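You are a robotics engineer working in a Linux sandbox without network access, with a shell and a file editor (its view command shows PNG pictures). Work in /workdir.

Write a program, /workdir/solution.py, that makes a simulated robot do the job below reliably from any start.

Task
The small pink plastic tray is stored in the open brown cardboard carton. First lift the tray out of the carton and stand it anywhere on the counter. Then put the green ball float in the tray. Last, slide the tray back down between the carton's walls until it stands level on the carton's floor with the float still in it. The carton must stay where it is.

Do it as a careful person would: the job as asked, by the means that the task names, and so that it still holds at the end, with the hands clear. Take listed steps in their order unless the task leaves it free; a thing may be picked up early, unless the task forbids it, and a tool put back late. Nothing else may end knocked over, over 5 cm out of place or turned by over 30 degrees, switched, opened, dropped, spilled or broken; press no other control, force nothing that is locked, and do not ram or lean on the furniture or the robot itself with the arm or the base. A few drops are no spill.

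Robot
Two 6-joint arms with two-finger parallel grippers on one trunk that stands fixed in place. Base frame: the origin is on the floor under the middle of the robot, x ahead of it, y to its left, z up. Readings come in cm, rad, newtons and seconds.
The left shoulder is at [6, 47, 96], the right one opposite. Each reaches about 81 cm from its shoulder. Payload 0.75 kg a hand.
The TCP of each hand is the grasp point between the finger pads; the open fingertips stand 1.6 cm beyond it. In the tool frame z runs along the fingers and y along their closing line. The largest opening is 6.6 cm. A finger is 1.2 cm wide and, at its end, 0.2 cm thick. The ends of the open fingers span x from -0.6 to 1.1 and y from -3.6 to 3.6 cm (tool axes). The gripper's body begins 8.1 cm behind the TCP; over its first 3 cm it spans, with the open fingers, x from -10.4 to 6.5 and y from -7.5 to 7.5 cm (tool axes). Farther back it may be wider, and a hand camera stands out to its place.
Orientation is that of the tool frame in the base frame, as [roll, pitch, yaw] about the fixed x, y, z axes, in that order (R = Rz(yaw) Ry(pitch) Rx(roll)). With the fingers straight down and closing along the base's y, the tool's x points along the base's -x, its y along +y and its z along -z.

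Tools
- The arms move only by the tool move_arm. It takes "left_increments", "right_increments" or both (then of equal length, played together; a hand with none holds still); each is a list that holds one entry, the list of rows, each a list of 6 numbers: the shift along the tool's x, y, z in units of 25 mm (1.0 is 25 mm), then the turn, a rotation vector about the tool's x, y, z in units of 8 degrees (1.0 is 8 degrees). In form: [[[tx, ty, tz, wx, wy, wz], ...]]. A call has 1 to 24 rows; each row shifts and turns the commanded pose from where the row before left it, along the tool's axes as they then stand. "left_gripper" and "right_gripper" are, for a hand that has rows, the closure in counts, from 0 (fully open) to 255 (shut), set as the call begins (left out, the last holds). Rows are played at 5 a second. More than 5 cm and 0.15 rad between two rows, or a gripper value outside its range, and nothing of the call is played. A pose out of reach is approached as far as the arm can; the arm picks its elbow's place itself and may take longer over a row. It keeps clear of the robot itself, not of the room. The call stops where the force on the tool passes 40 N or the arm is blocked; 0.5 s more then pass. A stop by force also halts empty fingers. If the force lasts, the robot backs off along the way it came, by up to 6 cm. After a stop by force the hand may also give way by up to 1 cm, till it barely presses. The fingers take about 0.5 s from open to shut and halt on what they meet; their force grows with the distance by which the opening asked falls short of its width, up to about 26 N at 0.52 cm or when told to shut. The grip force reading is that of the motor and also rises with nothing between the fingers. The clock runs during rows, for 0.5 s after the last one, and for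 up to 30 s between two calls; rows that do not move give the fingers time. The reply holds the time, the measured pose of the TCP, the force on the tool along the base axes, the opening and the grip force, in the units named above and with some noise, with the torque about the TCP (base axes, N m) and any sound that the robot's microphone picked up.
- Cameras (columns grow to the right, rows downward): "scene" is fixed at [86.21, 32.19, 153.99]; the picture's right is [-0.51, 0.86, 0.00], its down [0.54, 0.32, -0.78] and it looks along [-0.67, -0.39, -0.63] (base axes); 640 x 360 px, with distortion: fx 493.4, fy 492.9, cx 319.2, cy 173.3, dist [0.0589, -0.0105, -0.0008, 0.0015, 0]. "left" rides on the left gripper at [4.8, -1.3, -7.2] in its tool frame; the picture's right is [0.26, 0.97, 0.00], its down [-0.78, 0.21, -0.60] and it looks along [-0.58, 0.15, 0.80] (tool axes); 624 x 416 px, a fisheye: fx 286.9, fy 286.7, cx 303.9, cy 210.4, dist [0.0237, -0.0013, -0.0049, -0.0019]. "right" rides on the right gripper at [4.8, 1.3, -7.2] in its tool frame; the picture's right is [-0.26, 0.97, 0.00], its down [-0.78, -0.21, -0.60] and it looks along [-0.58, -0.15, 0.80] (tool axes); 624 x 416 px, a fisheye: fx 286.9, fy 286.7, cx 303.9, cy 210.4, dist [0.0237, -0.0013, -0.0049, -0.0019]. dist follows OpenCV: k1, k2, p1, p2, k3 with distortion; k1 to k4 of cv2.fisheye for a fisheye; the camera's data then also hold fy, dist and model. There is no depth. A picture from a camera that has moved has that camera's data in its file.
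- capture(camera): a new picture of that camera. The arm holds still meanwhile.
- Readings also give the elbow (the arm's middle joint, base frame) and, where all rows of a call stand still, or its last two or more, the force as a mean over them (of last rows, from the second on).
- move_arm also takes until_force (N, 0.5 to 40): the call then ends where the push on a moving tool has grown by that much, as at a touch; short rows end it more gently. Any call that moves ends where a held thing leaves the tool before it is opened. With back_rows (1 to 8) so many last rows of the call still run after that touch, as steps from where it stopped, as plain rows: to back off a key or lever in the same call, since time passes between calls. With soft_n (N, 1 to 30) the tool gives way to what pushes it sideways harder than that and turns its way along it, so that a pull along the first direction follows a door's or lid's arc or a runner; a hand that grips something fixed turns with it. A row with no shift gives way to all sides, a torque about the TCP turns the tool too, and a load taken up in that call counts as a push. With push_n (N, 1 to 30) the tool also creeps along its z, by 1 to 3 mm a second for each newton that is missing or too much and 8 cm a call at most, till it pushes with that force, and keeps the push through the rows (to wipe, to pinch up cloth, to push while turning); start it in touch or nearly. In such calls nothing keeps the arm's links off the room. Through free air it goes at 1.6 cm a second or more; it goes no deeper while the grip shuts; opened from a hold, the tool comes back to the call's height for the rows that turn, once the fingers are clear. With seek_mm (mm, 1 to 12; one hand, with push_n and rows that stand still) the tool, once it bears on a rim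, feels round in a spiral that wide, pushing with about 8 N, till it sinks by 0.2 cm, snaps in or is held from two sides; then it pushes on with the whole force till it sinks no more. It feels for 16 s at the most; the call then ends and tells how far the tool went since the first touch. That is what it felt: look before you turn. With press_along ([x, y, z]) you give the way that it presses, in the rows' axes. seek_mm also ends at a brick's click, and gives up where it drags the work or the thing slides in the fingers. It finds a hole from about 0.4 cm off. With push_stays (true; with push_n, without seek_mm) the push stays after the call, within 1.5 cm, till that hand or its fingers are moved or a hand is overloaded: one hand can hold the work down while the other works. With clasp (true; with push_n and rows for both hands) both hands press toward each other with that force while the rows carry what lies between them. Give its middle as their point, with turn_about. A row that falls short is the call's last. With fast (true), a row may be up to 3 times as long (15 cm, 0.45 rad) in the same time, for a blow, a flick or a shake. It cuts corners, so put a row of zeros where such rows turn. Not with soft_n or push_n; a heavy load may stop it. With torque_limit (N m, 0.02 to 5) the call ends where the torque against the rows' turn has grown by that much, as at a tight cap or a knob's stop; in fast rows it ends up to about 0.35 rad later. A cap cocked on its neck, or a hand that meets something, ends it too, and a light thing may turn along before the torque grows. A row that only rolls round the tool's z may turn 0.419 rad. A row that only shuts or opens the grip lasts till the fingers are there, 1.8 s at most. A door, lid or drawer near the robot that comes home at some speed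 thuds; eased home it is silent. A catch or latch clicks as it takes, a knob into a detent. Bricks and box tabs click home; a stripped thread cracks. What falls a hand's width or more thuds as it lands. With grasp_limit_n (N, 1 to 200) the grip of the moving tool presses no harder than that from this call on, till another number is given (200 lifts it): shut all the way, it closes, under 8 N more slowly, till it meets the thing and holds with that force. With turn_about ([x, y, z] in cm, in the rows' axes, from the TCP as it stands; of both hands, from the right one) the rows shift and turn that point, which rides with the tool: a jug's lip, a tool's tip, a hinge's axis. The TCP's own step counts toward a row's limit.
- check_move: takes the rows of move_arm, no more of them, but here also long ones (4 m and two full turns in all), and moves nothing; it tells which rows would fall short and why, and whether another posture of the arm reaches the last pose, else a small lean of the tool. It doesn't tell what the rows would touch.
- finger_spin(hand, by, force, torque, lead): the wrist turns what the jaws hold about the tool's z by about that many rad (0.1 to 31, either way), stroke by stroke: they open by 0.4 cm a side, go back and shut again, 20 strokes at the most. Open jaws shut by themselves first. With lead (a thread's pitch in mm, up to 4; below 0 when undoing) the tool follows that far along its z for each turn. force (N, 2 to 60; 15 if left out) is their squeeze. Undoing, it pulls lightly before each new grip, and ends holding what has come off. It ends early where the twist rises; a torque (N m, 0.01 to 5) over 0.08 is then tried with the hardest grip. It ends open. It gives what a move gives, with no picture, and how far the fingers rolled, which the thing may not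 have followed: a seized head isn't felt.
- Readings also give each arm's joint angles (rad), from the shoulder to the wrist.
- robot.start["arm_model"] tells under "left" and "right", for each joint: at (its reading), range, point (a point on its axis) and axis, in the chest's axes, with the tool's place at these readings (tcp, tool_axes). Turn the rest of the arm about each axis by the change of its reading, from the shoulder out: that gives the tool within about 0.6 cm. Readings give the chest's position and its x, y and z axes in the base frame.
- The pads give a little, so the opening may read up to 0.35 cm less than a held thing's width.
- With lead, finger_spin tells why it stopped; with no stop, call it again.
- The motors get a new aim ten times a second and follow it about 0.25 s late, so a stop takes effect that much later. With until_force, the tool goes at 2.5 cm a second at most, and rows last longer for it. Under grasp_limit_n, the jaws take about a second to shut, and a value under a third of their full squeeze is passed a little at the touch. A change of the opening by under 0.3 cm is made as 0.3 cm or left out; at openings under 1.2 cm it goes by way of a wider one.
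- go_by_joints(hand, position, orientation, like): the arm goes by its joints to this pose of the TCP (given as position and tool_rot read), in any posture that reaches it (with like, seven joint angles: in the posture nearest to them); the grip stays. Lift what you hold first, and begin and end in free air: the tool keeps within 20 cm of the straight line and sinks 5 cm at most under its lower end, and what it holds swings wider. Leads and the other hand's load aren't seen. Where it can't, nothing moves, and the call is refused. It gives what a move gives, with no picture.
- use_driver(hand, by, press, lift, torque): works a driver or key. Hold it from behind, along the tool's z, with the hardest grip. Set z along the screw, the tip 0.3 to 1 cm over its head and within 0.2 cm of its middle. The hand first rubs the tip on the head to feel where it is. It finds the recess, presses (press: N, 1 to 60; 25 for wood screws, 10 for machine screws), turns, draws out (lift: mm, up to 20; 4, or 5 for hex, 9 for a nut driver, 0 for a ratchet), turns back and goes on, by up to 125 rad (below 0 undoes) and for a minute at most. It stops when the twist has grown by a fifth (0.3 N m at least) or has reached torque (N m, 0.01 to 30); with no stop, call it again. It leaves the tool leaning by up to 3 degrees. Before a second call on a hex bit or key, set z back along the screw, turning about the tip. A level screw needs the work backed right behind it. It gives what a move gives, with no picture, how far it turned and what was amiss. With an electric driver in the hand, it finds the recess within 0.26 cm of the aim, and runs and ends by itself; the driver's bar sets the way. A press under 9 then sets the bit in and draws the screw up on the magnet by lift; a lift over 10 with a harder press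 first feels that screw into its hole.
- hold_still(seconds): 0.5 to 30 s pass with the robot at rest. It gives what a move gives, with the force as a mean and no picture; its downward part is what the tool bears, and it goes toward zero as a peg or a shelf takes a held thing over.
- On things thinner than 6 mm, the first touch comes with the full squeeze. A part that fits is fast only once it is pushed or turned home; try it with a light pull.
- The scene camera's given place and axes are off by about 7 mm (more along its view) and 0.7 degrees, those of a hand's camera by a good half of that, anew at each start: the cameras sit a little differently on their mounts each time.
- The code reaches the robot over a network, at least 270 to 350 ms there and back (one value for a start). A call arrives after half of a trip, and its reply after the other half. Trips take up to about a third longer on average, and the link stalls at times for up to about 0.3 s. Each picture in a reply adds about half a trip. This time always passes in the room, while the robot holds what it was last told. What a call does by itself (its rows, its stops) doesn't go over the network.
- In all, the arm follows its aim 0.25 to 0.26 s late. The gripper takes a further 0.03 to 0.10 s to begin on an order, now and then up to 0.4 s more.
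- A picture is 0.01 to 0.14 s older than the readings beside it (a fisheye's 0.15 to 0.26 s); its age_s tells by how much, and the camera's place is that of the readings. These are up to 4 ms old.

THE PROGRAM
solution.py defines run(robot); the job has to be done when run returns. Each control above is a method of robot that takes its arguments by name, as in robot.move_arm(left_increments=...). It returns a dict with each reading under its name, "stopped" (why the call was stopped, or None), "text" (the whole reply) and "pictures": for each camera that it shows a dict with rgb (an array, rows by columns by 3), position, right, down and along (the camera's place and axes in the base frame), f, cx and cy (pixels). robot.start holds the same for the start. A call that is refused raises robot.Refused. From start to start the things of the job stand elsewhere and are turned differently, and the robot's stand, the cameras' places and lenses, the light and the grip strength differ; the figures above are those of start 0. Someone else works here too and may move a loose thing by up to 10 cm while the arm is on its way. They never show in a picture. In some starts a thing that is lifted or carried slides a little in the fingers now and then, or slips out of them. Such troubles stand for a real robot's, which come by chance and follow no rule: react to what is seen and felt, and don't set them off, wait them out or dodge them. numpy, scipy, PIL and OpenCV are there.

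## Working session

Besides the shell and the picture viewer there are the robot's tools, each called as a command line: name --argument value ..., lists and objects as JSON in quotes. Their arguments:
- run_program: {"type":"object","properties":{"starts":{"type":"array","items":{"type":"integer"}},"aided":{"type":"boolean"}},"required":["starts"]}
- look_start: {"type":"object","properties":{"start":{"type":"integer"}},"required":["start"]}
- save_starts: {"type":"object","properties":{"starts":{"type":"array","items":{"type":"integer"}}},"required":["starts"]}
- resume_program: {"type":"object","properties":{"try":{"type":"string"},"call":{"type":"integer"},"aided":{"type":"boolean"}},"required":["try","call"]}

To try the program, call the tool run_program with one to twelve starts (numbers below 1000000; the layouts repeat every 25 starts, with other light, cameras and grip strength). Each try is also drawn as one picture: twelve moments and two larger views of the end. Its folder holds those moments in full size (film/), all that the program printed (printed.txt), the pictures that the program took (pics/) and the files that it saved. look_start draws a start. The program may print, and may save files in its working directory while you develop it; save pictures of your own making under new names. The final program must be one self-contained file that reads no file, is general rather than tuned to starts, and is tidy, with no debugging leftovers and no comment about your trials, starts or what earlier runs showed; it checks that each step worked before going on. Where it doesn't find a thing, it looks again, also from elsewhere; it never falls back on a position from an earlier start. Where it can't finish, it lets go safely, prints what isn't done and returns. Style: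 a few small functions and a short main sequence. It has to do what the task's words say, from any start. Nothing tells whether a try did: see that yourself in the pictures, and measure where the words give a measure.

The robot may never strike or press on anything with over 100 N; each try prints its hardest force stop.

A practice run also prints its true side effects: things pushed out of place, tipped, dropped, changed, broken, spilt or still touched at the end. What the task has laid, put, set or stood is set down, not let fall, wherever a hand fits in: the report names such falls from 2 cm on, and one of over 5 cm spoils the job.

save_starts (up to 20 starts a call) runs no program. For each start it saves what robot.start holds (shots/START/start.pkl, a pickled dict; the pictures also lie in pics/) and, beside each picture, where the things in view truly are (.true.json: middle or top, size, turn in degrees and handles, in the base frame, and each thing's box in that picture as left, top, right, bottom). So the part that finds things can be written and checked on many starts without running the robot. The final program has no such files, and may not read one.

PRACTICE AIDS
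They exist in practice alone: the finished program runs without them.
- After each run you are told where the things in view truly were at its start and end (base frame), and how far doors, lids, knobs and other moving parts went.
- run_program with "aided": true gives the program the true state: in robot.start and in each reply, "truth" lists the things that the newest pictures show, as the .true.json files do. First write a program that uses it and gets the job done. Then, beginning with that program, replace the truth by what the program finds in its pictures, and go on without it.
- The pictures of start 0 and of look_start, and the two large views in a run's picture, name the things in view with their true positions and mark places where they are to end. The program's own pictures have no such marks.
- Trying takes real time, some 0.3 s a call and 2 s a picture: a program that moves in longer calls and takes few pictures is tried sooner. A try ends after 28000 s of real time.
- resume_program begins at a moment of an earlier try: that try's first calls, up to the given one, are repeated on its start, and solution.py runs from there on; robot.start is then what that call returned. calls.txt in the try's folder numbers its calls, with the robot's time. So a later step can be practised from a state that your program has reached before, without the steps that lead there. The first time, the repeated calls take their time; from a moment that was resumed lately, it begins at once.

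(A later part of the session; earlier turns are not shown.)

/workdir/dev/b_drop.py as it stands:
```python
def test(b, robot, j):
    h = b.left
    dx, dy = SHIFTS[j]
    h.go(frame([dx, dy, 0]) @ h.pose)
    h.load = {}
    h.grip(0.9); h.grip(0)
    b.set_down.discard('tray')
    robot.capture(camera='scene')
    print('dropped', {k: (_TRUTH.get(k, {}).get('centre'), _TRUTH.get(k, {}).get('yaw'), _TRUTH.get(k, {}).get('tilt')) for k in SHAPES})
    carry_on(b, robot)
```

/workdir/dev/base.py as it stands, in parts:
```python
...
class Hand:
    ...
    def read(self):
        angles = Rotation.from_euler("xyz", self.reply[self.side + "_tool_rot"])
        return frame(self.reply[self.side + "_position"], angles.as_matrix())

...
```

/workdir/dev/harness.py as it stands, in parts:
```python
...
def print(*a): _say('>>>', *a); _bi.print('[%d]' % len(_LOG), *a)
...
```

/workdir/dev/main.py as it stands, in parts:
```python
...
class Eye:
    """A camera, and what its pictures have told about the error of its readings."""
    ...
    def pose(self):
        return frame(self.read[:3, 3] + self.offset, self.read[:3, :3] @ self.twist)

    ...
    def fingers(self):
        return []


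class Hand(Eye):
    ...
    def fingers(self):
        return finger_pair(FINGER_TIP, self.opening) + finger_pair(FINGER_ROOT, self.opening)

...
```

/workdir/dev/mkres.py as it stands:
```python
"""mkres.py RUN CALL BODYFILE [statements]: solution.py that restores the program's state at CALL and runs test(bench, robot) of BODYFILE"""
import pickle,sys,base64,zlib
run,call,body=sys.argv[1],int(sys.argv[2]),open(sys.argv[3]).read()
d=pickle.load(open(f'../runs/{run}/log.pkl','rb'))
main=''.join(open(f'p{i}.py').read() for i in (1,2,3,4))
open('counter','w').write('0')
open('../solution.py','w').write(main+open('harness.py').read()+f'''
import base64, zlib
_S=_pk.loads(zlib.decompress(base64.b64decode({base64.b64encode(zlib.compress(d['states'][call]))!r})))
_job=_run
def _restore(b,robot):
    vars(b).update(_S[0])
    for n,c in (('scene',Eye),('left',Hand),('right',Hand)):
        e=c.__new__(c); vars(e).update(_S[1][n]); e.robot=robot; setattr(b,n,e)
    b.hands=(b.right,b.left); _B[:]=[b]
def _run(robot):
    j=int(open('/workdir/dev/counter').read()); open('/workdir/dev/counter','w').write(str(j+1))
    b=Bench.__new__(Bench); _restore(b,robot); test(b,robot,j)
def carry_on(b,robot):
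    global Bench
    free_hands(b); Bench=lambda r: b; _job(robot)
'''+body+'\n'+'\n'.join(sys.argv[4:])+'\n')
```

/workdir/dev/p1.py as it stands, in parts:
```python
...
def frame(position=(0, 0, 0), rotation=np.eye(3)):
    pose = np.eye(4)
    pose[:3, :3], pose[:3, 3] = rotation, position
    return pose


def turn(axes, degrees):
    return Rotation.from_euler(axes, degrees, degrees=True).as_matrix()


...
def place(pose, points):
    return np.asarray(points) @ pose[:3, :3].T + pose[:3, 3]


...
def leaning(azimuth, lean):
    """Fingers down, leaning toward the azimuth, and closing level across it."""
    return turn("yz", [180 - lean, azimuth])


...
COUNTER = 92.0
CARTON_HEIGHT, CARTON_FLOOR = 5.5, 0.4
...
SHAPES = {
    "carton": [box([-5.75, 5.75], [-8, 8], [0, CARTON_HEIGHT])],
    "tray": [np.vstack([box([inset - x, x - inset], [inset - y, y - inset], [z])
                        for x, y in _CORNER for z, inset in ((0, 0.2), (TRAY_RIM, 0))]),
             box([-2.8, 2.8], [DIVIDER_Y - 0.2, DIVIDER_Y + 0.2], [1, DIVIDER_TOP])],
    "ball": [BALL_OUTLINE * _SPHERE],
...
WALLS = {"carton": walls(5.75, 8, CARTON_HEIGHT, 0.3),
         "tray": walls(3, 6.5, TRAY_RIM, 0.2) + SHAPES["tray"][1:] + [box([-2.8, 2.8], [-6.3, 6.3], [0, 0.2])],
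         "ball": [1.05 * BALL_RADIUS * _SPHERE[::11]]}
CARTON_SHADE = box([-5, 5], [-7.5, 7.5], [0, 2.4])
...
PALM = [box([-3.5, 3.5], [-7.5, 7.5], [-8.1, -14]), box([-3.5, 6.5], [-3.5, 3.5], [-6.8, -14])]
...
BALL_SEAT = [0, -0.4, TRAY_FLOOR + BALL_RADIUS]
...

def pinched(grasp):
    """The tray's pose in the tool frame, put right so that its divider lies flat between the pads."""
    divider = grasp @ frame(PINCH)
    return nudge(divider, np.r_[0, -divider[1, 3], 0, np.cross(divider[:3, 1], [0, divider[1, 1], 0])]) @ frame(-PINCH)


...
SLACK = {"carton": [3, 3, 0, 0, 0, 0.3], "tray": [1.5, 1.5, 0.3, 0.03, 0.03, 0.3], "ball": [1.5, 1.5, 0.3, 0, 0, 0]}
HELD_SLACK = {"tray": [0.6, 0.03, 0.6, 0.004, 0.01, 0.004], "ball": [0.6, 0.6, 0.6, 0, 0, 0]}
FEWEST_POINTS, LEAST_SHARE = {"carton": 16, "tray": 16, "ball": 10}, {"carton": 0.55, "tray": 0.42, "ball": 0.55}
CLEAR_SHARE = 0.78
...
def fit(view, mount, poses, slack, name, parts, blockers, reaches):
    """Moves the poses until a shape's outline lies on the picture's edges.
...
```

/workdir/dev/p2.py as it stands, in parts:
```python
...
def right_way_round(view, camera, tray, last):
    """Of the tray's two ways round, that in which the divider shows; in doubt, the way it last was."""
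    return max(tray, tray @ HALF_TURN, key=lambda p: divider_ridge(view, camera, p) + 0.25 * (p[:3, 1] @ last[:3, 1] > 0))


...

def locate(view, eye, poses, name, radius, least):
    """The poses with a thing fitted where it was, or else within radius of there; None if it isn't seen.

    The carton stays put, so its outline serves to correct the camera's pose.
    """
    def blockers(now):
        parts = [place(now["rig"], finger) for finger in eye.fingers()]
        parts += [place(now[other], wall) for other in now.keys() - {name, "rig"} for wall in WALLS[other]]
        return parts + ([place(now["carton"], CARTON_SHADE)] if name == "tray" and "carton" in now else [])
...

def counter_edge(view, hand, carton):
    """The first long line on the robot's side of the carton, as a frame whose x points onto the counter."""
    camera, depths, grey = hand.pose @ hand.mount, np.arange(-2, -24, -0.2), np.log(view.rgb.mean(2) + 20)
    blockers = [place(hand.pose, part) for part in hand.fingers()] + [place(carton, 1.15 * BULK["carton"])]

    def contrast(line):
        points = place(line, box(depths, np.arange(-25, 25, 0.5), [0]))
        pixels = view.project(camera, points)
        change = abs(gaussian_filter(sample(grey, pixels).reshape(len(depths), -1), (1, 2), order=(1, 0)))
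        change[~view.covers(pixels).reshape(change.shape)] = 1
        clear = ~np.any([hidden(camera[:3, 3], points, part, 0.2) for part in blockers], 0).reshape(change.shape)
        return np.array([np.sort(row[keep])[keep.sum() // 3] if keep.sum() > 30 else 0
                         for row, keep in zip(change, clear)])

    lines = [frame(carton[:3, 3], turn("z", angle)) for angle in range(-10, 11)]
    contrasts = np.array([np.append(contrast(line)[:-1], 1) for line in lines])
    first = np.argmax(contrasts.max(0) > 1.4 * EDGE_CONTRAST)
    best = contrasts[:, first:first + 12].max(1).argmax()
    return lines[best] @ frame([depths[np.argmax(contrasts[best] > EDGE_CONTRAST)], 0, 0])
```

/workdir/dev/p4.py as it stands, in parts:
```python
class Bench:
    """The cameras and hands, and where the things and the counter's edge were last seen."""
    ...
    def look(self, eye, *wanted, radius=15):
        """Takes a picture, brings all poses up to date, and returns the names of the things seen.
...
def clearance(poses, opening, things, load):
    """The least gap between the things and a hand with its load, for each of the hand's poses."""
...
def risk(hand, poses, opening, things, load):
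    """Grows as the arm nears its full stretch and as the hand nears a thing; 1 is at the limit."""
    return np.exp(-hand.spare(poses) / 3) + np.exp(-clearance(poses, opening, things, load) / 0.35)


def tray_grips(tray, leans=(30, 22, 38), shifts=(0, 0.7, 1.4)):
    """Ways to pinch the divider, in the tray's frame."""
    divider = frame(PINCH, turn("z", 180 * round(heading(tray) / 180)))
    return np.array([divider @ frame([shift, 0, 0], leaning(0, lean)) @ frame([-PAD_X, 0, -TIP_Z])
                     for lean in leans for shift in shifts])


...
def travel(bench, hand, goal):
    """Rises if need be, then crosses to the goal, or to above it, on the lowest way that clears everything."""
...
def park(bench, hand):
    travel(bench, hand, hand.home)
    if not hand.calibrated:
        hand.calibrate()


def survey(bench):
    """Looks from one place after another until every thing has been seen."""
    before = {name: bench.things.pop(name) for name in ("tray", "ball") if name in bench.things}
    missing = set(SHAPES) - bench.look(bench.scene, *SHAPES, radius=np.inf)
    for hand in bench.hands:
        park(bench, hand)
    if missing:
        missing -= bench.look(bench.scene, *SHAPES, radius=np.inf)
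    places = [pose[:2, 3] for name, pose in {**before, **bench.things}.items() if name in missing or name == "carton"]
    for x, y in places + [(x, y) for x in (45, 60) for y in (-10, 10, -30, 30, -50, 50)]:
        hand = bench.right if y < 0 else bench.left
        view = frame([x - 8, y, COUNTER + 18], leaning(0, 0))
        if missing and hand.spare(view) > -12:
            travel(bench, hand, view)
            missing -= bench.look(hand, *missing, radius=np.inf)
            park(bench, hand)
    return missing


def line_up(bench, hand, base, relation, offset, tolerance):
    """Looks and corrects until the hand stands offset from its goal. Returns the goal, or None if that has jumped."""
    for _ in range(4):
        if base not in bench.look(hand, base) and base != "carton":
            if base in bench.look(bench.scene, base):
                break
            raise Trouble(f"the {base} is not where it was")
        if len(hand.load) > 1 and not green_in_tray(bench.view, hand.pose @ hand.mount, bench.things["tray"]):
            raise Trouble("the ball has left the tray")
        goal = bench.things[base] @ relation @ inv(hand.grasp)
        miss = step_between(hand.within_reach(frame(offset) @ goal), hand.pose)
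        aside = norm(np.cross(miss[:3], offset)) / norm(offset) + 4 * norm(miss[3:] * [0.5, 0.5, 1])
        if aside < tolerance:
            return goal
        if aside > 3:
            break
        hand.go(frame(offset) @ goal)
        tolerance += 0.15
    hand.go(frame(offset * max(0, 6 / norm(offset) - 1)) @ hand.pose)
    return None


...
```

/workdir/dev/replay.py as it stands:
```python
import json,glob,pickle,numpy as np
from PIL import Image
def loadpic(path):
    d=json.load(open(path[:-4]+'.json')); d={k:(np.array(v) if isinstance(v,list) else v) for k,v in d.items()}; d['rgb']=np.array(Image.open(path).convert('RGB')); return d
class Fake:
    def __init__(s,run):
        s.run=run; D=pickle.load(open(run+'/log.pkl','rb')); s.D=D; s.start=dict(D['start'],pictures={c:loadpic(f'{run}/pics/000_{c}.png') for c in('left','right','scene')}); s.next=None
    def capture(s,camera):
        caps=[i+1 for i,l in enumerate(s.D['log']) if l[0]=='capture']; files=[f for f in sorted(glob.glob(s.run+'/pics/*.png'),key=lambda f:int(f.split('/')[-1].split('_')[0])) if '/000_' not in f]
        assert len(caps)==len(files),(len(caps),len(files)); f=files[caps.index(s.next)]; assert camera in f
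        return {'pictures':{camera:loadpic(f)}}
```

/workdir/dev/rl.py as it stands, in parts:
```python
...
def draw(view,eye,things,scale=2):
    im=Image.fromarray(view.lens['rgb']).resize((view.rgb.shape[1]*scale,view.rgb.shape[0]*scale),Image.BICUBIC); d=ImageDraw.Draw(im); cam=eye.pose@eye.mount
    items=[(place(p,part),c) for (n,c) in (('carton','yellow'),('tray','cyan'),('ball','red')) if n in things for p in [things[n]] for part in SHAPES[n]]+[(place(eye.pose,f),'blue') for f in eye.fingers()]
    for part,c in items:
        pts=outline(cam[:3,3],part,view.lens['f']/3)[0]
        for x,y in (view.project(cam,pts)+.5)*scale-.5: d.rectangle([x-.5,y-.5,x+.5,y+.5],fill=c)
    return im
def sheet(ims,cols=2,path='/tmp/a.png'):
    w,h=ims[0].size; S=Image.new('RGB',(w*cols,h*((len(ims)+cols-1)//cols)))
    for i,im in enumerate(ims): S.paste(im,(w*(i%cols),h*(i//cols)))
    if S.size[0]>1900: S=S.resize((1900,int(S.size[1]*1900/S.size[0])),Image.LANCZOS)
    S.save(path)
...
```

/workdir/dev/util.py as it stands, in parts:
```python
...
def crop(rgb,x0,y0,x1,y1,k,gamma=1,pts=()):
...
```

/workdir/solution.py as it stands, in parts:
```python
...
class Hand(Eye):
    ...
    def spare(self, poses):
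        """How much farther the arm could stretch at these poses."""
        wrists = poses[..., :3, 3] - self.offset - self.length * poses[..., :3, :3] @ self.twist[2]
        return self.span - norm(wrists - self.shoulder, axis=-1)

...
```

View /tmp/a.png

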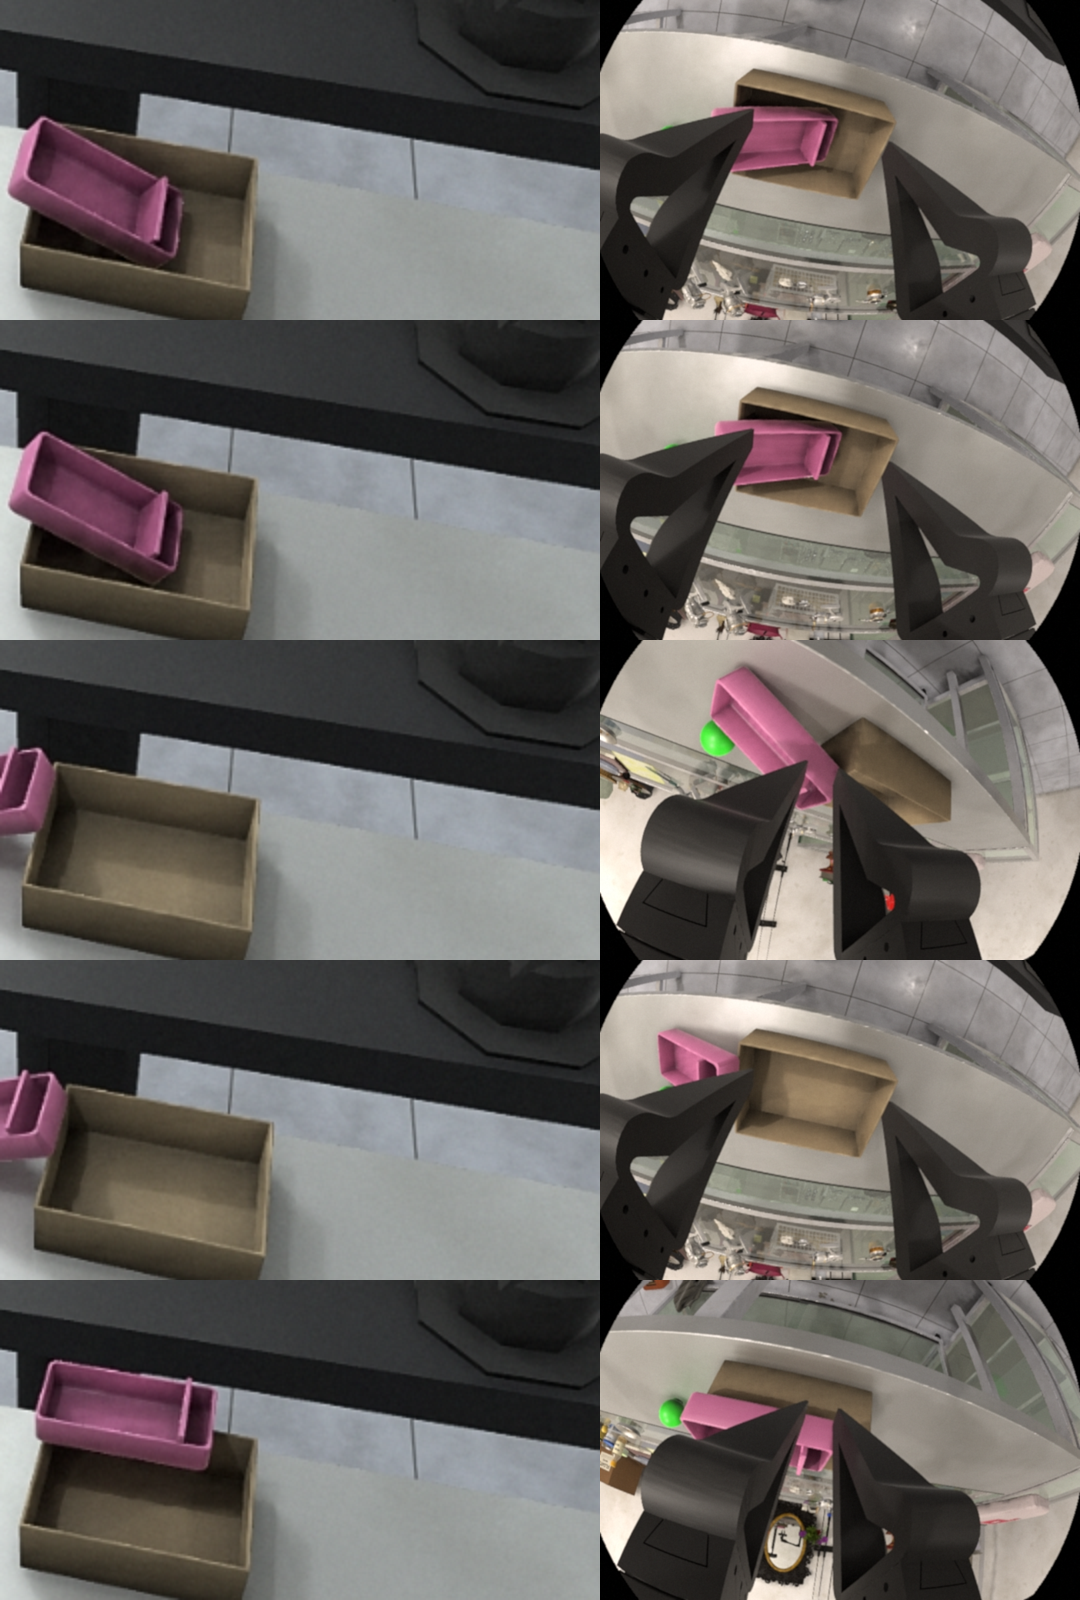

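```bash
cd /workdir/dev && cp p2.py p2_old.py && python - <<'E'
s=open('p2.py').read()
a=s.index('def locate('); b=s.index('def counter_edge(')
new='''def resting_poses(name, eye, middle, rests):
    """Ways in which a thing may rest on a line of sight, each with a pitch, a roll and a height."""
    for (pitch, roll, height), yaw in itertools.product(rests, range(-60, 91, 30)):
        rotation = turn("xyz", [pitch, roll, yaw])
        corners = SHAPES[name][0] @ rotation.T
        centre = corners.mean(0)
        drop = eye[2] - (COUNTER + height + centre[2] - corners[:, 2].min())
        yield frame(eye + (middle - eye) * drop / (eye[2] - middle[2]) - centre, rotation)


def ball_at(eye, middle, poses):
    """The ball's pose on a line of sight: in the tray if the line leads there, else on the counter."""
    if "tray" in poses:
        near, far = place(inv(poses["tray"]), [eye, middle])
        seat = near + (far - near) * (near[2] - BALL_SEAT[2]) / (near[2] - far[2])
        if (abs(seat[:2]) < [2.5, 6]).all():
            return frame(place(poses["tray"], seat))
    return frame(middle)


def try_pose(view, eye, poses, name, guess, reaches):
    """Fits a thing from a guess. Returns the share of its outline that matches, and all poses.

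    The carton stays put, so its outline serves to correct the camera's pose.
    """
    def blockers(now):
        parts = [place(now["rig"], finger) for finger in eye.fingers()]
        parts += [place(now[other], wall) for other in now.keys() - {name, "rig"} for wall in WALLS[other]]
        return parts + ([place(now["carton"], CARTON_SHADE)] if name == "tray" and "carton" in now else [])

    slack = {name: SLACK[name]}
    if name in eye.load:
        slack = {name: HELD_SLACK[name]}
    elif name == "carton":
        slack = {"rig": eye.slack, **({} if guess is poses.get(name) else slack)}
    elif "tray" in (both := {**poses, name: guess}) and is_tipped(both["tray"]):
        slack = {name: TIPPED_SLACK[name]}
    found, matched, expected = fit(view, eye.mount, {**poses, name: guess}, slack, name, SHAPES[name], blockers, reaches)
    if name == "tray" and name not in eye.load:
        found[name] = right_way_round(view, found["rig"] @ eye.mount, found[name], poses.get(name, np.zeros((4, 4))))
    return matched / expected if matched >= FEWEST_POINTS[name] else 0, found


def locate(view, eye, poses, name, radius, least):
    """The poses with a thing fitted where it was, or else within radius of there; None if it isn't seen."""
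    def best(guesses, trust):
        share, found = max((try_pose(view, eye, poses, name, guess, FAR) for guess in guesses), key=lambda f: f[0])
        return trust * share * (share > 0.65), found

    camera, fits = poses["rig"] @ eye.mount, []
    for reaches in (NEAR, FAR) if name in poses else ():
        fits.append(try_pose(view, eye, poses, name, poses[name], reaches))
        if fits[-1][0] > 0.85:
            return fits[-1][1]
    for middle in colour_patches(view, camera, name) if name not in eye.load else ():
        if name in poses and norm(middle - poses[name][:3, 3]) > radius:
            continue
        if name == "ball":
            fits.append(best([ball_at(camera[:3, 3], middle, poses)], 0.85))
        else:
            fits.append(best(resting_poses(name, camera[:3, 3], middle, LEVEL[name]), 0.85))
        if name == "tray" and name not in poses and fits[-1][0] < 0.78:
            fits.append(best(resting_poses(name, camera[:3, 3], middle, TIPPED), 0.78))
    share, found = max(fits, key=lambda f: f[0], default=(0, None))
    return found if share > least else None


'''
open('p2.py','w').write(s[:a]+new+s[b:])
s=open('p1.py').read()
s=s.replace('''FEWEST_POINTS, LEAST''','''TIPPED_SLACK = {"tray": [1.5, 1.5, 1, 0.15, 0.1, 0.2], "ball": [1.5, 1.5, 1, 0, 0, 0]}
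LEVEL = {"carton": [(0, 0, 0)], "tray": [(0, 0, CARTON_FLOOR / 2)]}
TIPPED = [(30, 0, 0), (-30, 0, 0), (0, 40, 0), (0, -40, 0), (0, 0, CARTON_HEIGHT)]
FEWEST_POINTS, LEAST''')
s=s.replace('''def pinched(grasp):''','''def is_tipped(tray):
    """Whether the tray is propped up on something instead of standing on the counter or the carton's floor."""
    return tray[2, 3] > COUNTER + 1.5


def pinched(grasp):''')
open('p1.py','w').write(s)
E
cat > t_tip.py <<'E'
import sys,glob,json,time
args=sys.argv[1:]; sys.argv=sys.argv[:1]
exec(open('rl.py').read().split("if __name__")[0])
class One:
    def __init__(s,path): s.p=loadpic(path)
    def capture(s,camera): return {'pictures':{camera:s.p}}
def scene(path):
    B=Bench.__new__(Bench); B.things={}; e=Eye(One(path),'scene'); t=time.time()
    seen=B.look(e,*SHAPES,radius=np.inf); out=''
    if 'tray' in seen:
        p=inv(B.things['carton'])@B.things['tray']; out='tray %s rpy %s'%(place(p,[0,0,1.8]),Rotation.from_matrix(p[:3,:3]).as_euler('xyz',degrees=True).round())
    if 'ball' in seen: out+=' ball %s'%(inv(B.things['carton'])@B.things['ball'])[:3,3]
    print(path[-38:],len(seen),out,'%.1fs'%(time.time()-t)); return draw(B.view,e,B.things)
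if args[0]=='starts':
    for f in sorted(glob.glob('/workdir/shots/*/pics/*scene.png')+glob.glob('/workdir/runs/03[67]*/pics/000_scene.png')): scene(f)
else:
    ims=[]
    for r in args:
        fs=sorted(glob.glob(f'../runs/{r}_*/pics/*scene.png'),key=lambda f:int(f.split('/')[-1].split('_')[0]))
        ims.append(scene([f for f in fs if '/000_' not in f][1]).crop((400,300,1200,700)))
    sheet(ims,2)
E
python t_tip.py 038 039 040 041 042; python t_tip.py starts
```

```text
../runs/038_start50/pics/039_scene.png 3 tray [-0.7  -3.69  4.51] rpy [-27.   9.  -6.] ball [  5.2  -19.44   1.22] 2.1s
../runs/039_start50/pics/039_scene.png 3 tray [-1.12 -3.74  4.67] rpy [-27.   8.  -6.] ball [  5.24 -19.47   1.32] 1.7s
../runs/040_start50/pics/039_scene.png 3 tray [ -0.81 -14.13   5.71] rpy [26. -1. -0.] ball [  5.39 -19.58   1.44] 1.4s
../runs/041_start50/pics/040_scene.png 3 tray [ -0.85 -14.25   5.32] rpy [26. -1.  0.] ball [  5.54 -20.51   1.42] 1.4s
../runs/042_start50/pics/039_scene.png 3 tray [-3.85 -2.1   8.22] rpy [ 0.  1. -1.] ball [  5.06 -19.38   1.11] 2.1s
ir/runs/036_start26/pics/000_scene.png 3 tray [-0.24  0.38  1.96] rpy [ 0.  0. -0.] ball [  2.51 -17.79   2.04] 0.7s
ir/runs/036_start42/pics/000_scene.png 3 tray [ 1.05 -1.    4.4 ] rpy [  15.   -2. -173.] ball [  2.09 -15.4    2.22] 2.0s
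ir/runs/036_start43/pics/000_scene.png 3 tray [ 0.88 -0.89  4.48] rpy [-16.   2.   7.] ball [  2.71 -15.12   1.82] 1.9s
ir/runs/036_start44/pics/000_scene.png 3 tray [-0.14  0.06  1.89] rpy [ 0.  0. -0.] ball [  7.37 -15.44   1.87] 0.4s
ir/runs/036_start45/pics/000_scene.png 3 tray [-0.21  0.    2.13] rpy [ 1.  0. -1.] ball [  6.45 -17.2    1.91] 0.6s
ir/runs/036_start46/pics/000_scene.png 3 tray [-0.42  0.37  1.92] rpy [ 0.  0. -0.] ball [  6.62 -17.24   2.12] 0.6s
ir/runs/036_start47/pics/000_scene.png 3 tray [-0.23  0.37  1.96] rpy [-0. -0. -0.] ball [  3.62 -17.8    2.12] 0.7s
ir/runs/036_start49/pics/000_scene.png 3 tray [ 0.88 -0.98  4.28] rpy [-11.   7.   4.] ball [  1.68 -15.65   1.74] 2.3s
ir/runs/037_start50/pics/000_scene.png 3 tray [-0.   -0.03  2.18] rpy [-0.  0.  0.] ball [  5.56 -19.12   1.89] 0.6s
ir/runs/037_start52/pics/000_scene.png 3 tray [-0.28  0.16  1.99] rpy [ 0. -0. -0.] ball [  6.15 -18.16   1.94] 0.6s
ir/runs/037_start53/pics/000_scene.png 3 tray [-0.19  0.11  2.02] rpy [ 0.  0. -0.] ball [  1.62 -15.67   1.94] 0.6s
ir/runs/037_start54/pics/000_scene.png 3 tray [0.01 0.05 1.92] rpy [-0. -0.  0.] ball [  8.39 -18.5    1.85] 0.5s
ir/runs/037_start55/pics/000_scene.png 3 tray [-0.41  0.41  1.9 ] rpy [ 0. -0. -0.] ball [  5.41 -16.07   2.01] 0.6s
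ir/runs/037_start56/pics/000_scene.png 3 tray [ 1.13 -1.15  4.39] rpy [-11.   6.   5.] ball [  1.88 -16.37   1.85] 1.4s
ir/runs/037_start57/pics/000_scene.png 3 tray [-0.49  0.63  1.84] rpy [ 0. -0. -4.] ball [  2.8  -15.09   1.98] 1.6s
ir/runs/037_start58/pics/000_scene.png 3 tray [0.13 0.39 1.96] rpy [-0. -0. -0.] ball [  9.09 -15.15   2.02] 0.4s
ir/runs/037_start59/pics/000_scene.png 3 tray [-0.35  0.31  1.89] rpy [ 0. -0. -0.] ball [  7.9  -15.74   1.87] 0.5s
ir/runs/037_start60/pics/000_scene.png 3 tray [-0.19 -0.31  2.01] rpy [ 0. -0. -0.] ball [  6.05 -18.21   1.98] 0.7s
ir/runs/037_start61/pics/000_scene.png 3 tray [-0.29  0.23  2.02] rpy [ 0.  0. -0.] ball [  4.51 -17.3    2.02] 0.6s
ir/runs/037_start62/pics/000_scene.png 3 tray [-0.22 -0.02  1.78] rpy [ 1.  0. -1.] ball [  7.95 -16.41   1.83] 0.5s
/workdir/shots/0/pics/000_scene.png 3 tray [ 0.01 -0.14  2.11] rpy [-1.  0. -1.] ball [  5.2  -19.42   1.91] 0.5s
/workdir/shots/1/pics/000_scene.png 3 tray [-0.13 -0.26  2.03] rpy [-0. -0. -0.] ball [  2.51 -18.29   1.96] 0.7s
/workdir/shots/10/pics/000_scene.png 3 tray [ 0.12 -0.48  1.93] rpy [-0. -0.  0.] ball [  6.19 -18.32   1.96] 0.9s
/workdir/shots/11/pics/000_scene.png 3 tray [-0.16  0.27  1.99] rpy [-0.  0. -0.] ball [  4.57 -17.3    2.06] 0.5s
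/workdir/shots/12/pics/000_scene.png 3 tray [-0.17  0.17  2.01] rpy [ 0.  0. -0.] ball [  8.4  -16.58   2.  ] 0.5s
/workdir/shots/13/pics/000_scene.png 3 tray [-0.06  3.13  2.03] rpy [   0.    0. -180.] ball [  5.94 -15.62   2.  ] 0.6s
/workdir/shots/14/pics/000_scene.png 3 tray [-0.24 -0.21  2.05] rpy [-0.  0.  0.] ball [  7.14 -16.49   1.94] 0.5s
/workdir/shots/15/pics/000_scene.png 3 tray [-0.03  0.25  1.86] rpy [-0. -0. -0.] ball [  7.3  -18.36   1.89] 0.6s
/workdir/shots/16/pics/000_scene.png 3 tray [-0.23  0.42  1.94] rpy [-0. -0. -0.] ball [  8.38 -15.44   2.16] 0.4s
/workdir/shots/17/pics/000_scene.png 3 tray [-0.56  0.38  1.89] rpy [ 0.  0. -1.] ball [  1.89 -15.36   1.96] 0.5s
/workdir/shots/18/pics/000_scene.png 3 tray [-0.41 -0.36  1.98] rpy [ 0. -0. -1.] ball [  2.66 -16.04   2.  ] 0.7s
/workdir/shots/19/pics/000_scene.png 3 tray [-0.23  0.03  2.02] rpy [-0.  0.  0.] ball [  7.36 -15.98   2.01] 0.7s
/workdir/shots/2/pics/000_scene.png 3 tray [-0.53  0.16  1.93] rpy [-0.  0.  1.] ball [  6.09 -18.31   1.91] 0.7s
/workdir/shots/20/pics/000_scene.png 3 tray [-0.04 -0.16  1.87] rpy [ 1. -0. -1.] ball [  6.21 -17.17   1.82] 0.6s
/workdir/shots/21/pics/000_scene.png 3 tray [-0.12 -0.04  2.19] rpy [-1.  0.  1.] ball [  6.57 -17.55   1.99] 0.6s
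/workdir/shots/22/pics/000_scene.png 3 tray [-0.32  0.25  2.02] rpy [ 0.  0. -0.] ball [  3.55 -18.02   1.98] 0.5s
/workdir/shots/23/pics/000_scene.png 3 tray [ 0.04 -0.04  1.92] rpy [ 0. -0. -0.] ball [  4.8  -18.21   1.87] 0.5s
/workdir/shots/24/pics/000_scene.png 3 tray [-0.25  0.22  2.03] rpy [ 0. -0. -0.] ball [  1.72 -15.98   1.98] 0.5s
/workdir/shots/25/pics/000_scene.png 3 tray [ 0.05 -0.06  2.33] rpy [-0.  0.  0.] ball [  5.5  -19.17   1.9 ] 0.5s
/workdir/shots/26/pics/000_scene.png 3 tray [-0.24  0.38  1.96] rpy [ 0.  0. -0.] ball [  2.51 -17.79   2.04] 0.6s
/workdir/shots/27/pics/000_scene.png 3 tray [-0.05 -0.01  2.26] rpy [ 0.  0. -0.] ball [  6.29 -18.25   1.96] 0.5s
/workdir/shots/28/pics/000_scene.png 3 tray [-0.17  0.3   2.  ] rpy [ 0.  0. -0.] ball [  1.7  -15.73   2.03] 0.5s
/workdir/shots/29/pics/000_scene.png 3 tray [-0.25  0.2   1.99] rpy [0. 0. 0.] ball [  8.38 -18.93   1.99] 0.5s
/workdir/shots/3/pics/000_scene.png 3 tray [-0.03 -0.06  2.29] rpy [ 1.  0. -1.] ball [  1.65 -15.82   1.97] 0.5s
/workdir/shots/4/pics/000_scene.png 3 tray [0.19 0.32 1.94] rpy [-0.  0. -1.] ball [  8.56 -18.93   2.16] 0.9s
/workdir/shots/5/pics/000_scene.png 3 tray [-0.22  0.17  2.01] rpy [ 1.  0. -0.] ball [  5.4  -16.3    1.96] 0.8s
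/workdir/shots/6/pics/000_scene.png 3 tray [-0.23  0.19  2.03] rpy [ 0.  0. -0.] ball [  2.12 -16.81   1.99] 0.7s
/workdir/shots/7/pics/000_scene.png 3 tray [-0.29  0.25  1.95] rpy [ 0. -0. -0.] ball [  2.8  -15.27   2.  ] 0.5s
/workdir/shots/8/pics/000_scene.png 3 tray [-0.27  0.38  1.91] rpy [ 0. -0. -0.] ball [  9.01 -15.24   2.1 ] 0.6s
/workdir/shots/9/pics/000_scene.png 3 tray [ 0.49 -0.6   4.47] rpy [  17.  -10. -180.] ball [  8.   -15.87   2.17] 1.3s
```

```bash
cd /workdir/dev && python - <<'E'
s=open('p2.py').read()
old=s[s.index('    slack = {name: SLACK[name]}'):s.index('    found, matched, expected = fit(view, eye.mount, {**poses, name: guess}')]
new='''    if name == "carton":
        slack = {"rig": eye.slack} if guess is poses.get(name) else {"rig": eye.slack, name: SLACK[name]}
    elif name in eye.load:
        slack = {name: HELD_SLACK[name]}
    else:
        slack = {name: TIPPED_SLACK if name == "tray" and is_tipped(guess) else SLACK[name]}
'''
open('p2.py','w').write(s.replace(old,new))
s=open('p1.py').read()
s=s.replace('TIPPED_SLACK = {"tray": [1.5, 1.5, 1, 0.15, 0.1, 0.2], "ball": [1.5, 1.5, 1, 0, 0, 0]}','TIPPED_SLACK = [1.5, 1.5, 1, 0.15, 0.1, 0.2]')
open('p1.py','w').write(s)
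s=open('p4.py').read()
a=s.index('def survey('); b=s.index('def line_up(')
new='''def survey(bench):
    """Looks from one place after another until every thing has been seen; a tipped tray only counts from near by."""
    before = {name: bench.things.pop(name) for name in ("tray", "ball") if name in bench.things}
    missing = set(SHAPES) - bench.look(bench.scene, *SHAPES, radius=np.inf)
    for hand in bench.hands:
        park(bench, hand)
    if missing:
        missing -= bench.look(bench.scene, *SHAPES, radius=np.inf)
    if "tray" not in missing and is_tipped(bench.things["tray"]):
        before["tray"] = bench.things.pop("tray")
        missing.add("tray")
    places = [pose[:2, 3] for name, pose in {**before, **bench.things}.items() if name in missing or name == "carton"]
    for x, y in places + [(x, y) for x in (45, 60) for y in (-10, 10, -30, 30, -50, 50)]:
        hand = bench.right if y < 0 else bench.left
        view = frame([x - 8, y, COUNTER + 18], leaning(0, 0))
        if missing and hand.spare(view) > -12:
            travel(bench, hand, view)
            missing -= bench.look(hand, *missing, radius=np.inf)
            park(bench, hand)
    return missing


'''
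s=s[:a]+new+s[b:]
s=s.replace('''    return np.exp(-hand.spare(poses) / 3) + np.exp(-clearance(poses, opening, things, load) / 0.35)''','''    palm = (poses[:, 2, :3] @ np.vstack(PALM).T).min(1) + poses[:, 2, 3] - COUNTER
    return np.exp(-hand.spare(poses) / 3) + np.exp(-np.minimum(palm, clearance(poses, opening, things, load)) / 0.35)''')
s=s.replace('leans=(30, 22, 38)','leans=(30, 22, 38, 10)')
open('p4.py','w').write(s)
E
python mkres.py 037_start50 19 b_drop.py "SHIFTS=[(-0.6,-4),(-1,-7),(-1.3,-9.5),(-1.7,-13),(-4.5,-2)]" && python -m py_compile ../solution.py
```

```text
(no output)
```

resume_program --try "037_start50" --call 19 --aided true

```text
start 50: the program ran to its end; ended at 203 s after 97 calls; force stops 0; side effects: none; picture: runs/044_start50/film.png
truly, at the start (base frame, cm): pink desk tray middle [45.9, 12.0, 94.2], turned -90.0 degrees; glass counter top [81.5, 0.0, 92.0], turned -90.0 degrees; ball float middle [51.5, -6.8, 94.1], turned -26.0 degrees; line carton top [45.9, 12.0, 92.4], turned 0.0 degrees; open line carton middle [45.9, 12.0, 94.7], turned 0.0 degrees
truly, at the end (base frame, cm): pink desk tray middle [46.6, 11.9, 94.2], turned -90.0 degrees; ball float middle [47.0, 10.3, 94.9], turned -32.0 degrees; line carton top [46.0, 12.1, 92.4], turned 0.0 degrees; open line carton middle [46.0, 12.1, 94.7], turned 0.0 degrees; steel washer dish middle [73.0, -35.0, 92.7], turned -90.0 degrees
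[4] dropped {'carton': ([45.9, 12.0, 94.7], 0.0, 0), 'tray': ([45.6, 8.7, 97.1], -90.0, 29), 'ball': ([51.5, -6.8, 94.1], -26.0, 0)}
[97] Done: the tray stands in the carton with the ball in it.
```

resume_program --try "037_start50" --call 19 --aided true

```text
start 50: the program ran to its end; ended at 191 s after 89 calls; force stops 0; side effects: none; picture: runs/045_start50/film.png
truly, at the start (base frame, cm): pink desk tray middle [45.9, 12.0, 94.2], turned -90.0 degrees; glass counter top [81.5, 0.0, 92.0], turned -90.0 degrees; ball float middle [51.5, -6.8, 94.1], turned -26.0 degrees; line carton top [45.9, 12.0, 92.4], turned 0.0 degrees; open line carton middle [45.9, 12.0, 94.7], turned 0.0 degrees
truly, at the end (base frame, cm): pink desk tray middle [46.0, 11.8, 94.2], turned -89.0 degrees; ball float middle [46.1, 11.5, 94.9], turned -35.0 degrees; line carton top [45.9, 12.0, 92.4], turned 0.0 degrees; open line carton middle [45.9, 12.0, 94.7], turned 0.0 degrees; steel washer dish middle [73.0, -35.0, 92.7], turned -90.0 degrees
[4] dropped {'carton': ([45.9, 12.0, 94.7], 0.0, 0), 'tray': ([45.1, 8.3, 97.3], -90.0, 31), 'ball': ([51.5, -6.8, 94.1], -26.0, 0)}
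[89] Done: the tray stands in the carton with the ball in it.
```

resume_program --try "037_start50" --call 19 --aided true

```text
start 50: the program ran to its end; ended at 202 s after 95 calls; force stops 0; side effects: none; picture: runs/046_start50/film.png
truly, at the start (base frame, cm): pink desk tray middle [45.9, 12.0, 94.2], turned -90.0 degrees; glass counter top [81.5, 0.0, 92.0], turned -90.0 degrees; ball float middle [51.5, -6.8, 94.1], turned -26.0 degrees; line carton top [45.9, 12.0, 92.4], turned 0.0 degrees; open line carton middle [45.9, 12.0, 94.7], turned 0.0 degrees
truly, at the end (base frame, cm): pink desk tray middle [45.9, 12.0, 94.2], turned -90.0 degrees; ball float middle [45.9, 11.7, 94.9], turned -59.0 degrees; line carton top [45.9, 12.4, 92.4], turned -1.0 degrees; open line carton middle [45.9, 12.4, 94.7], turned -1.0 degrees; steel washer dish middle [73.0, -35.0, 92.7], turned -90.0 degrees
[4] dropped {'carton': ([45.9, 12.1, 94.7], 0.0, 0), 'tray': ([44.9, 2.3, 99.8], -89.0, 1), 'ball': ([51.5, -6.8, 94.1], -26.0, 0)}
[95] Done: the tray stands in the carton with the ball in it.
```

resume_program --try "037_start50" --call 19 --aided true

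```text
start 50: the program ran to its end; ended at 209 s after 96 calls; force stops 0; side effects: none; picture: runs/047_start50/film.png
truly, at the start (base frame, cm): pink desk tray middle [45.9, 12.0, 94.2], turned -90.0 degrees; glass counter top [81.5, 0.0, 92.0], turned -90.0 degrees; ball float middle [51.5, -6.8, 94.1], turned -26.0 degrees; line carton top [45.9, 12.0, 92.4], turned 0.0 degrees; open line carton middle [45.9, 12.0, 94.7], turned 0.0 degrees
truly, at the end (base frame, cm): pink desk tray middle [45.9, 12.8, 94.2], turned -90.0 degrees; ball float middle [45.9, 12.4, 94.9], turned -59.0 degrees; line carton top [45.9, 13.0, 92.4], turned -1.0 degrees; open line carton middle [45.9, 13.0, 94.7], turned -1.0 degrees; steel washer dish middle [73.0, -35.0, 92.7], turned -90.0 degrees
[4] dropped {'carton': ([45.9, 12.9, 94.7], -1.0, 0), 'tray': ([44.2, -0.2, 96.7], -91.0, 29), 'ball': ([51.5, -6.8, 94.1], -26.0, 0)}
[96] Done: the tray stands in the carton with the ball in it.
```

resume_program --try "037_start50" --call 19 --aided true

```text
start 50: the program ran to its end; ended at 196 s after 93 calls; force stops 0; side effects: none; picture: runs/048_start50/film.png
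truly, at the start (base frame, cm): pink desk tray middle [45.9, 12.0, 94.2], turned -90.0 degrees; glass counter top [81.5, 0.0, 92.0], turned -90.0 degrees; ball float middle [51.5, -6.8, 94.1], turned -26.0 degrees; line carton top [45.9, 12.0, 92.4], turned 0.0 degrees; open line carton middle [45.9, 12.0, 94.7], turned 0.0 degrees
truly, at the end (base frame, cm): pink desk tray middle [46.0, 11.6, 94.2], turned -90.0 degrees; ball float middle [46.0, 11.4, 94.9], turned -47.0 degrees; line carton top [45.9, 12.0, 92.4], turned 0.0 degrees; open line carton middle [45.9, 12.0, 94.7], turned 0.0 degrees; steel washer dish middle [73.0, -35.0, 92.7], turned -90.0 degrees
[4] dropped {'carton': ([45.9, 12.0, 94.7], 0.0, 0), 'tray': ([41.3, 9.9, 99.3], -90.0, 0), 'ball': ([51.5, -6.8, 94.1], -26.0, 0)}
[93] Done: the tray stands in the carton with the ball in it.
```

```bash
cd /workdir/dev && sed -n '/== survey/,/== fill_tray/p' ../runs/044_start50/trace.txt | grep -v "ball \|carton " | cut -c1-170 | head -50; python mkres.py 037_start50 75 b_drop.py "SHIFTS=[(0.7,4.5),(1.3,8),(1.8,11),(2.3,14)]" && python -m py_compile ../solution.py
```

```text
== survey
[12] look scene off [ 0.3  -0.38  0.72] [ 0.4  0.5 -0.5] edge -9.0
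      tray   seen [(20, 38), (24, 40), 36, (79, 82)] [-0.69 -3.68  4.48] yaw -5.5 tilt 28.6  ERR [-0.39 -0.38 -0.62] true yaw 0.0 tilt 29
[13] go right x1 [ 32.01 -30.55 112.  ] az 0 lean 0 err [-0.09 -0.02  0.23] spare 13.2 open 6.59
[14] go left x1 [ 32.01  30.55 112.  ] az 0 lean 0 err [-0.09 -0.05  0.14] spare 12.0 open 6.59
[15] go left x1 [ 36.11   8.14 110.  ] az 0 lean 0 err [ 0.09 -0.17  0.01] spare -0.5 open 6.59
[16] look left off [-1.87 -0.09  0.11] [ 2.7 -3.6  2.4] edge -9.0
      tray   seen [(22, 67), (32, 47), 36, (131, 131)] [-0.6  -3.36  5.53] yaw -0.9 tilt 29.5  ERR [-0.3  -0.06  0.43] true yaw 0.0 tilt 29
[18] go left x2 [ 32.01  30.55 112.  ] az 0 lean 0 err [ 0.09  0.02 -0.24] spare 11.3 open 6.59
== stand_tray
== pick_up tray
[19] grip left 1.4 -> 1.41
== approach tray
[20] go left x1 [ 40.26  17.75 103.52] az -41 lean 42 err [-0.23 -0.13 -0.22] spare 19.1 open 1.41
[21] look left off [-1.54  0.11  0.69] [ 2.3 -3.   2.8] edge -9.0
      tray   seen [(152, 157)] [-0.41 -3.33  5.22] yaw 0.2 tilt 28.8  ERR [-0.11 -0.03  0.12] true yaw 0.0 tilt 29
[22] go left x1 [ 40.38  17.79 103.27] az -39 lean 42 err [ 0.07  0.1  -0.05] spare 19.8 open 1.41
[23] look left off [-1.62 -0.    0.72] [ 2.7 -2.7  2.8] edge -9.0
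      tray   seen [(151, 155)] [-0.41 -3.33  5.22] yaw 0.1 tilt 28.7  ERR [-0.11 -0.03  0.12] true yaw 0.0 tilt 29
[24] go left x1 [43.14 15.39 99.17] az -39 lean 41 err [-0.07 -0.03  0.07] spare 18.6 open 1.41
[25] look left off [-1.53  0.05  0.68] [ 2.7 -2.2  2.7] edge -9.0
      tray   seen [(160, 168)] [-0.32 -3.28  5.17] yaw -0.1 tilt 29.1  ERR [-0.02  0.02  0.07] true yaw 0.0 tilt 29
[26] go left x1 [44.99 13.9  96.46] az -40 lean 41 err [-0.13  0.04 -0.06] spare 17.6 open 1.41
[27] grip left 0 -> 0.35
[28] grip left 0 -> 0.32
[29] go left x1 [45.04 13.87 98.46] az -41 lean 42 err [ 0.05  0.25 -0.15] spare 16.9 open 0.32
[30] look left off [-1.52  0.01  0.7 ] [ 2.6 -2.3  2.6] edge -9.0
      tray   seen [(170, 183)] [-0.14 -3.11  7.07] yaw 0.3 tilt 28.9 inhand [ 1.85 -4.31  2.88] [-0.1  0.1  0.1]  ERR [-0.04  0.09  0.07] true yaw 0.0 tilt 29
== approach carton
[31] go left x1 [ 45.13  14.07 103.  ] az -39 lean 41 err [ 0.04 -0.02 -0.14] spare 14.8 open 0.32
[33] go left x2 [ 43.02  -0.66 103.  ] az -10 lean 30 err [ 0.06  0.07 -0.1 ] spare 0.3 open 0.32
[34] look left off [-1.93 -0.42  0.46] [ 2.6 -3.2  2.5] edge -9.0
      tray   seen [(166, 188)] [ -3.18 -17.96   9.21] yaw -10.0 tilt 2.7 inhand [ 1.84 -4.31  2.88] [0.  0.2 0.1]  ERR [-0.18 -0.06  0.11] true yaw -10.0 tilt 2
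[36] go left x2 [43.01 -0.66 96.61] az -10 lean 30 err [0.19 0.05 0.13] spare 2.5 open 0.32
[37] look left off [-1.87 -0.5   0.3 ] [ 2.6 -2.7  2.5] edge -9.0
      tray   seen [(165, 187)] [ -2.6  -17.53   2.98] yaw -9.9 tilt 0.4 inhand [ 1.82 -4.31  2.9 ] [0.1 0.3 0.1]  ERR [-0.1  -0.13  0.08] true yaw -10.0 tilt 1
[38] go left x1 [42.97 -0.66 95.13] az -10 lean 30 err [0.13 0.1  0.28] spare 3.1 open 0.32
== let_go
[39] grip left 1.3 -> 1.34
[40] go left x1 [ 40.06  -0.21 101.55] az -10 lean 31 err [ 0.07 -0.28 -0.57] spare 2.7 open 1.34
[41] grip left 4 -> 4.03
[42] look left off [-1.9  -0.48  0.39] [ 2.6 -2.8  2.4] edge -9.0
      tray   seen [(210, 219)] [ -2.77 -17.49   1.88] yaw -9.5 tilt 0.5  ERR [-0.07 -0.09  0.08] true yaw -9.0 tilt 0
[44] go left x2 [ 32.01  30.55 112.  ] az 0 lean 0 err [ 0.21  0.04 -0.31] spare 11.8 open 4.03
== fill_tray
```

resume_program --try "037_start50" --call 75 --aided true

```text
start 50: the program ran to its end; ended at 211 s after 44 calls; force stops 0; side effects: none; picture: runs/049_start50/film.png
truly, at the start (base frame, cm): pink desk tray middle [45.9, 12.0, 94.2], turned -90.0 degrees; glass counter top [81.5, 0.0, 92.0], turned -90.0 degrees; ball float middle [51.5, -6.8, 94.1], turned -26.0 degrees; line carton top [45.9, 12.0, 92.4], turned 0.0 degrees; open line carton middle [45.9, 12.0, 94.7], turned 0.0 degrees
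truly, at the end (base frame, cm): pink desk tray middle [46.6, 12.5, 94.2], turned -91.0 degrees; ball float middle [46.4, 9.5, 94.9], turned -73.0 degrees; line carton top [46.0, 12.6, 92.4], turned -1.0 degrees; open line carton middle [46.0, 12.6, 94.7], turned -1.0 degrees; steel washer dish middle [73.0, -35.0, 92.7], turned -90.0 degrees
[4] dropped {'carton': ([46.0, 12.6, 94.7], -1.0, 0), 'tray': ([43.4, -0.8, 98.3], -99.0, 10), 'ball': ([43.4, -5.0, 98.3], 41.0, 97)}
[44] Done: the tray stands in the carton with the ball in it.
```

resume_program --try "037_start50" --call 75 --aided true

```text
start 50: the program ran to its end; ended at 282 s after 73 calls; force stops 0; side effects: ball float on the floor; picture: runs/050_start50/film.png
truly, at the start (base frame, cm): pink desk tray middle [45.9, 12.0, 94.2], turned -90.0 degrees; glass counter top [81.5, 0.0, 92.0], turned -90.0 degrees; ball float middle [51.5, -6.8, 94.1], turned -26.0 degrees; line carton top [45.9, 12.0, 92.4], turned 0.0 degrees; open line carton middle [45.9, 12.0, 94.7], turned 0.0 degrees
truly, at the end (base frame, cm): pink desk tray middle [44.8, -1.8, 96.5], turned -90.0 degrees; line carton top [45.9, 12.3, 92.4], turned 0.0 degrees; open line carton middle [45.9, 12.3, 94.7], turned 0.0 degrees; steel washer dish middle [73.0, -35.0, 92.7], turned -90.0 degrees
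[3] TEXT ['heard: thud, thud']
[4] dropped {'carton': ([45.9, 12.2, 94.7], 0.0, 0), 'tray': ([44.3, 2.3, 100.1], -100.0, 0), 'ball': ([89.6, -57.9, 2.2], -128.0, 123)}
[73] The ball cannot be found.
[73] Not done: the tray is not back in the carton with the ball in it.
```

resume_program --try "037_start50" --call 75 --aided true

```text
start 50: the program ran to its end; ended at 204 s after 41 calls; force stops 0; side effects: none; picture: runs/051_start50/film.png
truly, at the start (base frame, cm): pink desk tray middle [45.9, 12.0, 94.2], turned -90.0 degrees; glass counter top [81.5, 0.0, 92.0], turned -90.0 degrees; ball float middle [51.5, -6.8, 94.1], turned -26.0 degrees; line carton top [45.9, 12.0, 92.4], turned 0.0 degrees; open line carton middle [45.9, 12.0, 94.7], turned 0.0 degrees
truly, at the end (base frame, cm): pink desk tray middle [46.0, 11.5, 94.2], turned -90.0 degrees; ball float middle [46.3, 10.8, 94.9], turned -138.0 degrees; line carton top [46.0, 11.8, 92.4], turned 0.0 degrees; open line carton middle [46.0, 11.8, 94.7], turned 0.0 degrees; brass shim washer middle [71.6, -35.4, 92.4], turned -90.0 degrees; steel washer dish middle [73.0, -35.0, 92.7], turned -90.0 degrees
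[4] dropped {'carton': ([45.9, 12.0, 94.7], 0.0, 0), 'tray': ([45.1, 10.2, 96.8], -90.0, 25), 'ball': ([44.5, 12.3, 96.6], -146.0, 25)}
[41] Done: the tray stands in the carton with the ball in it.
```

resume_program --try "037_start50" --call 75 --aided true

```text
start 50: the program ran to its end; ended at 205 s after 44 calls; force stops 0; side effects: none; picture: runs/052_start50/film.png
truly, at the start (base frame, cm): pink desk tray middle [45.9, 12.0, 94.2], turned -90.0 degrees; glass counter top [81.5, 0.0, 92.0], turned -90.0 degrees; ball float middle [51.5, -6.8, 94.1], turned -26.0 degrees; line carton top [45.9, 12.0, 92.4], turned 0.0 degrees; open line carton middle [45.9, 12.0, 94.7], turned 0.0 degrees
truly, at the end (base frame, cm): pink desk tray middle [46.0, 11.6, 94.2], turned -90.0 degrees; ball float middle [45.6, 9.8, 94.9], turned 71.0 degrees; line carton top [45.9, 11.8, 92.4], turned 0.0 degrees; open line carton middle [45.9, 11.8, 94.7], turned 0.0 degrees; steel washer dish middle [73.0, -35.0, 92.7], turned -90.0 degrees
[4] dropped {'carton': ([45.9, 12.0, 94.7], 0.0, 0), 'tray': ([45.4, 10.2, 96.8], -97.0, 26), 'ball': ([46.1, 12.2, 96.6], 1.0, 109)}
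[44] Done: the tray stands in the carton with the ball in it.
```

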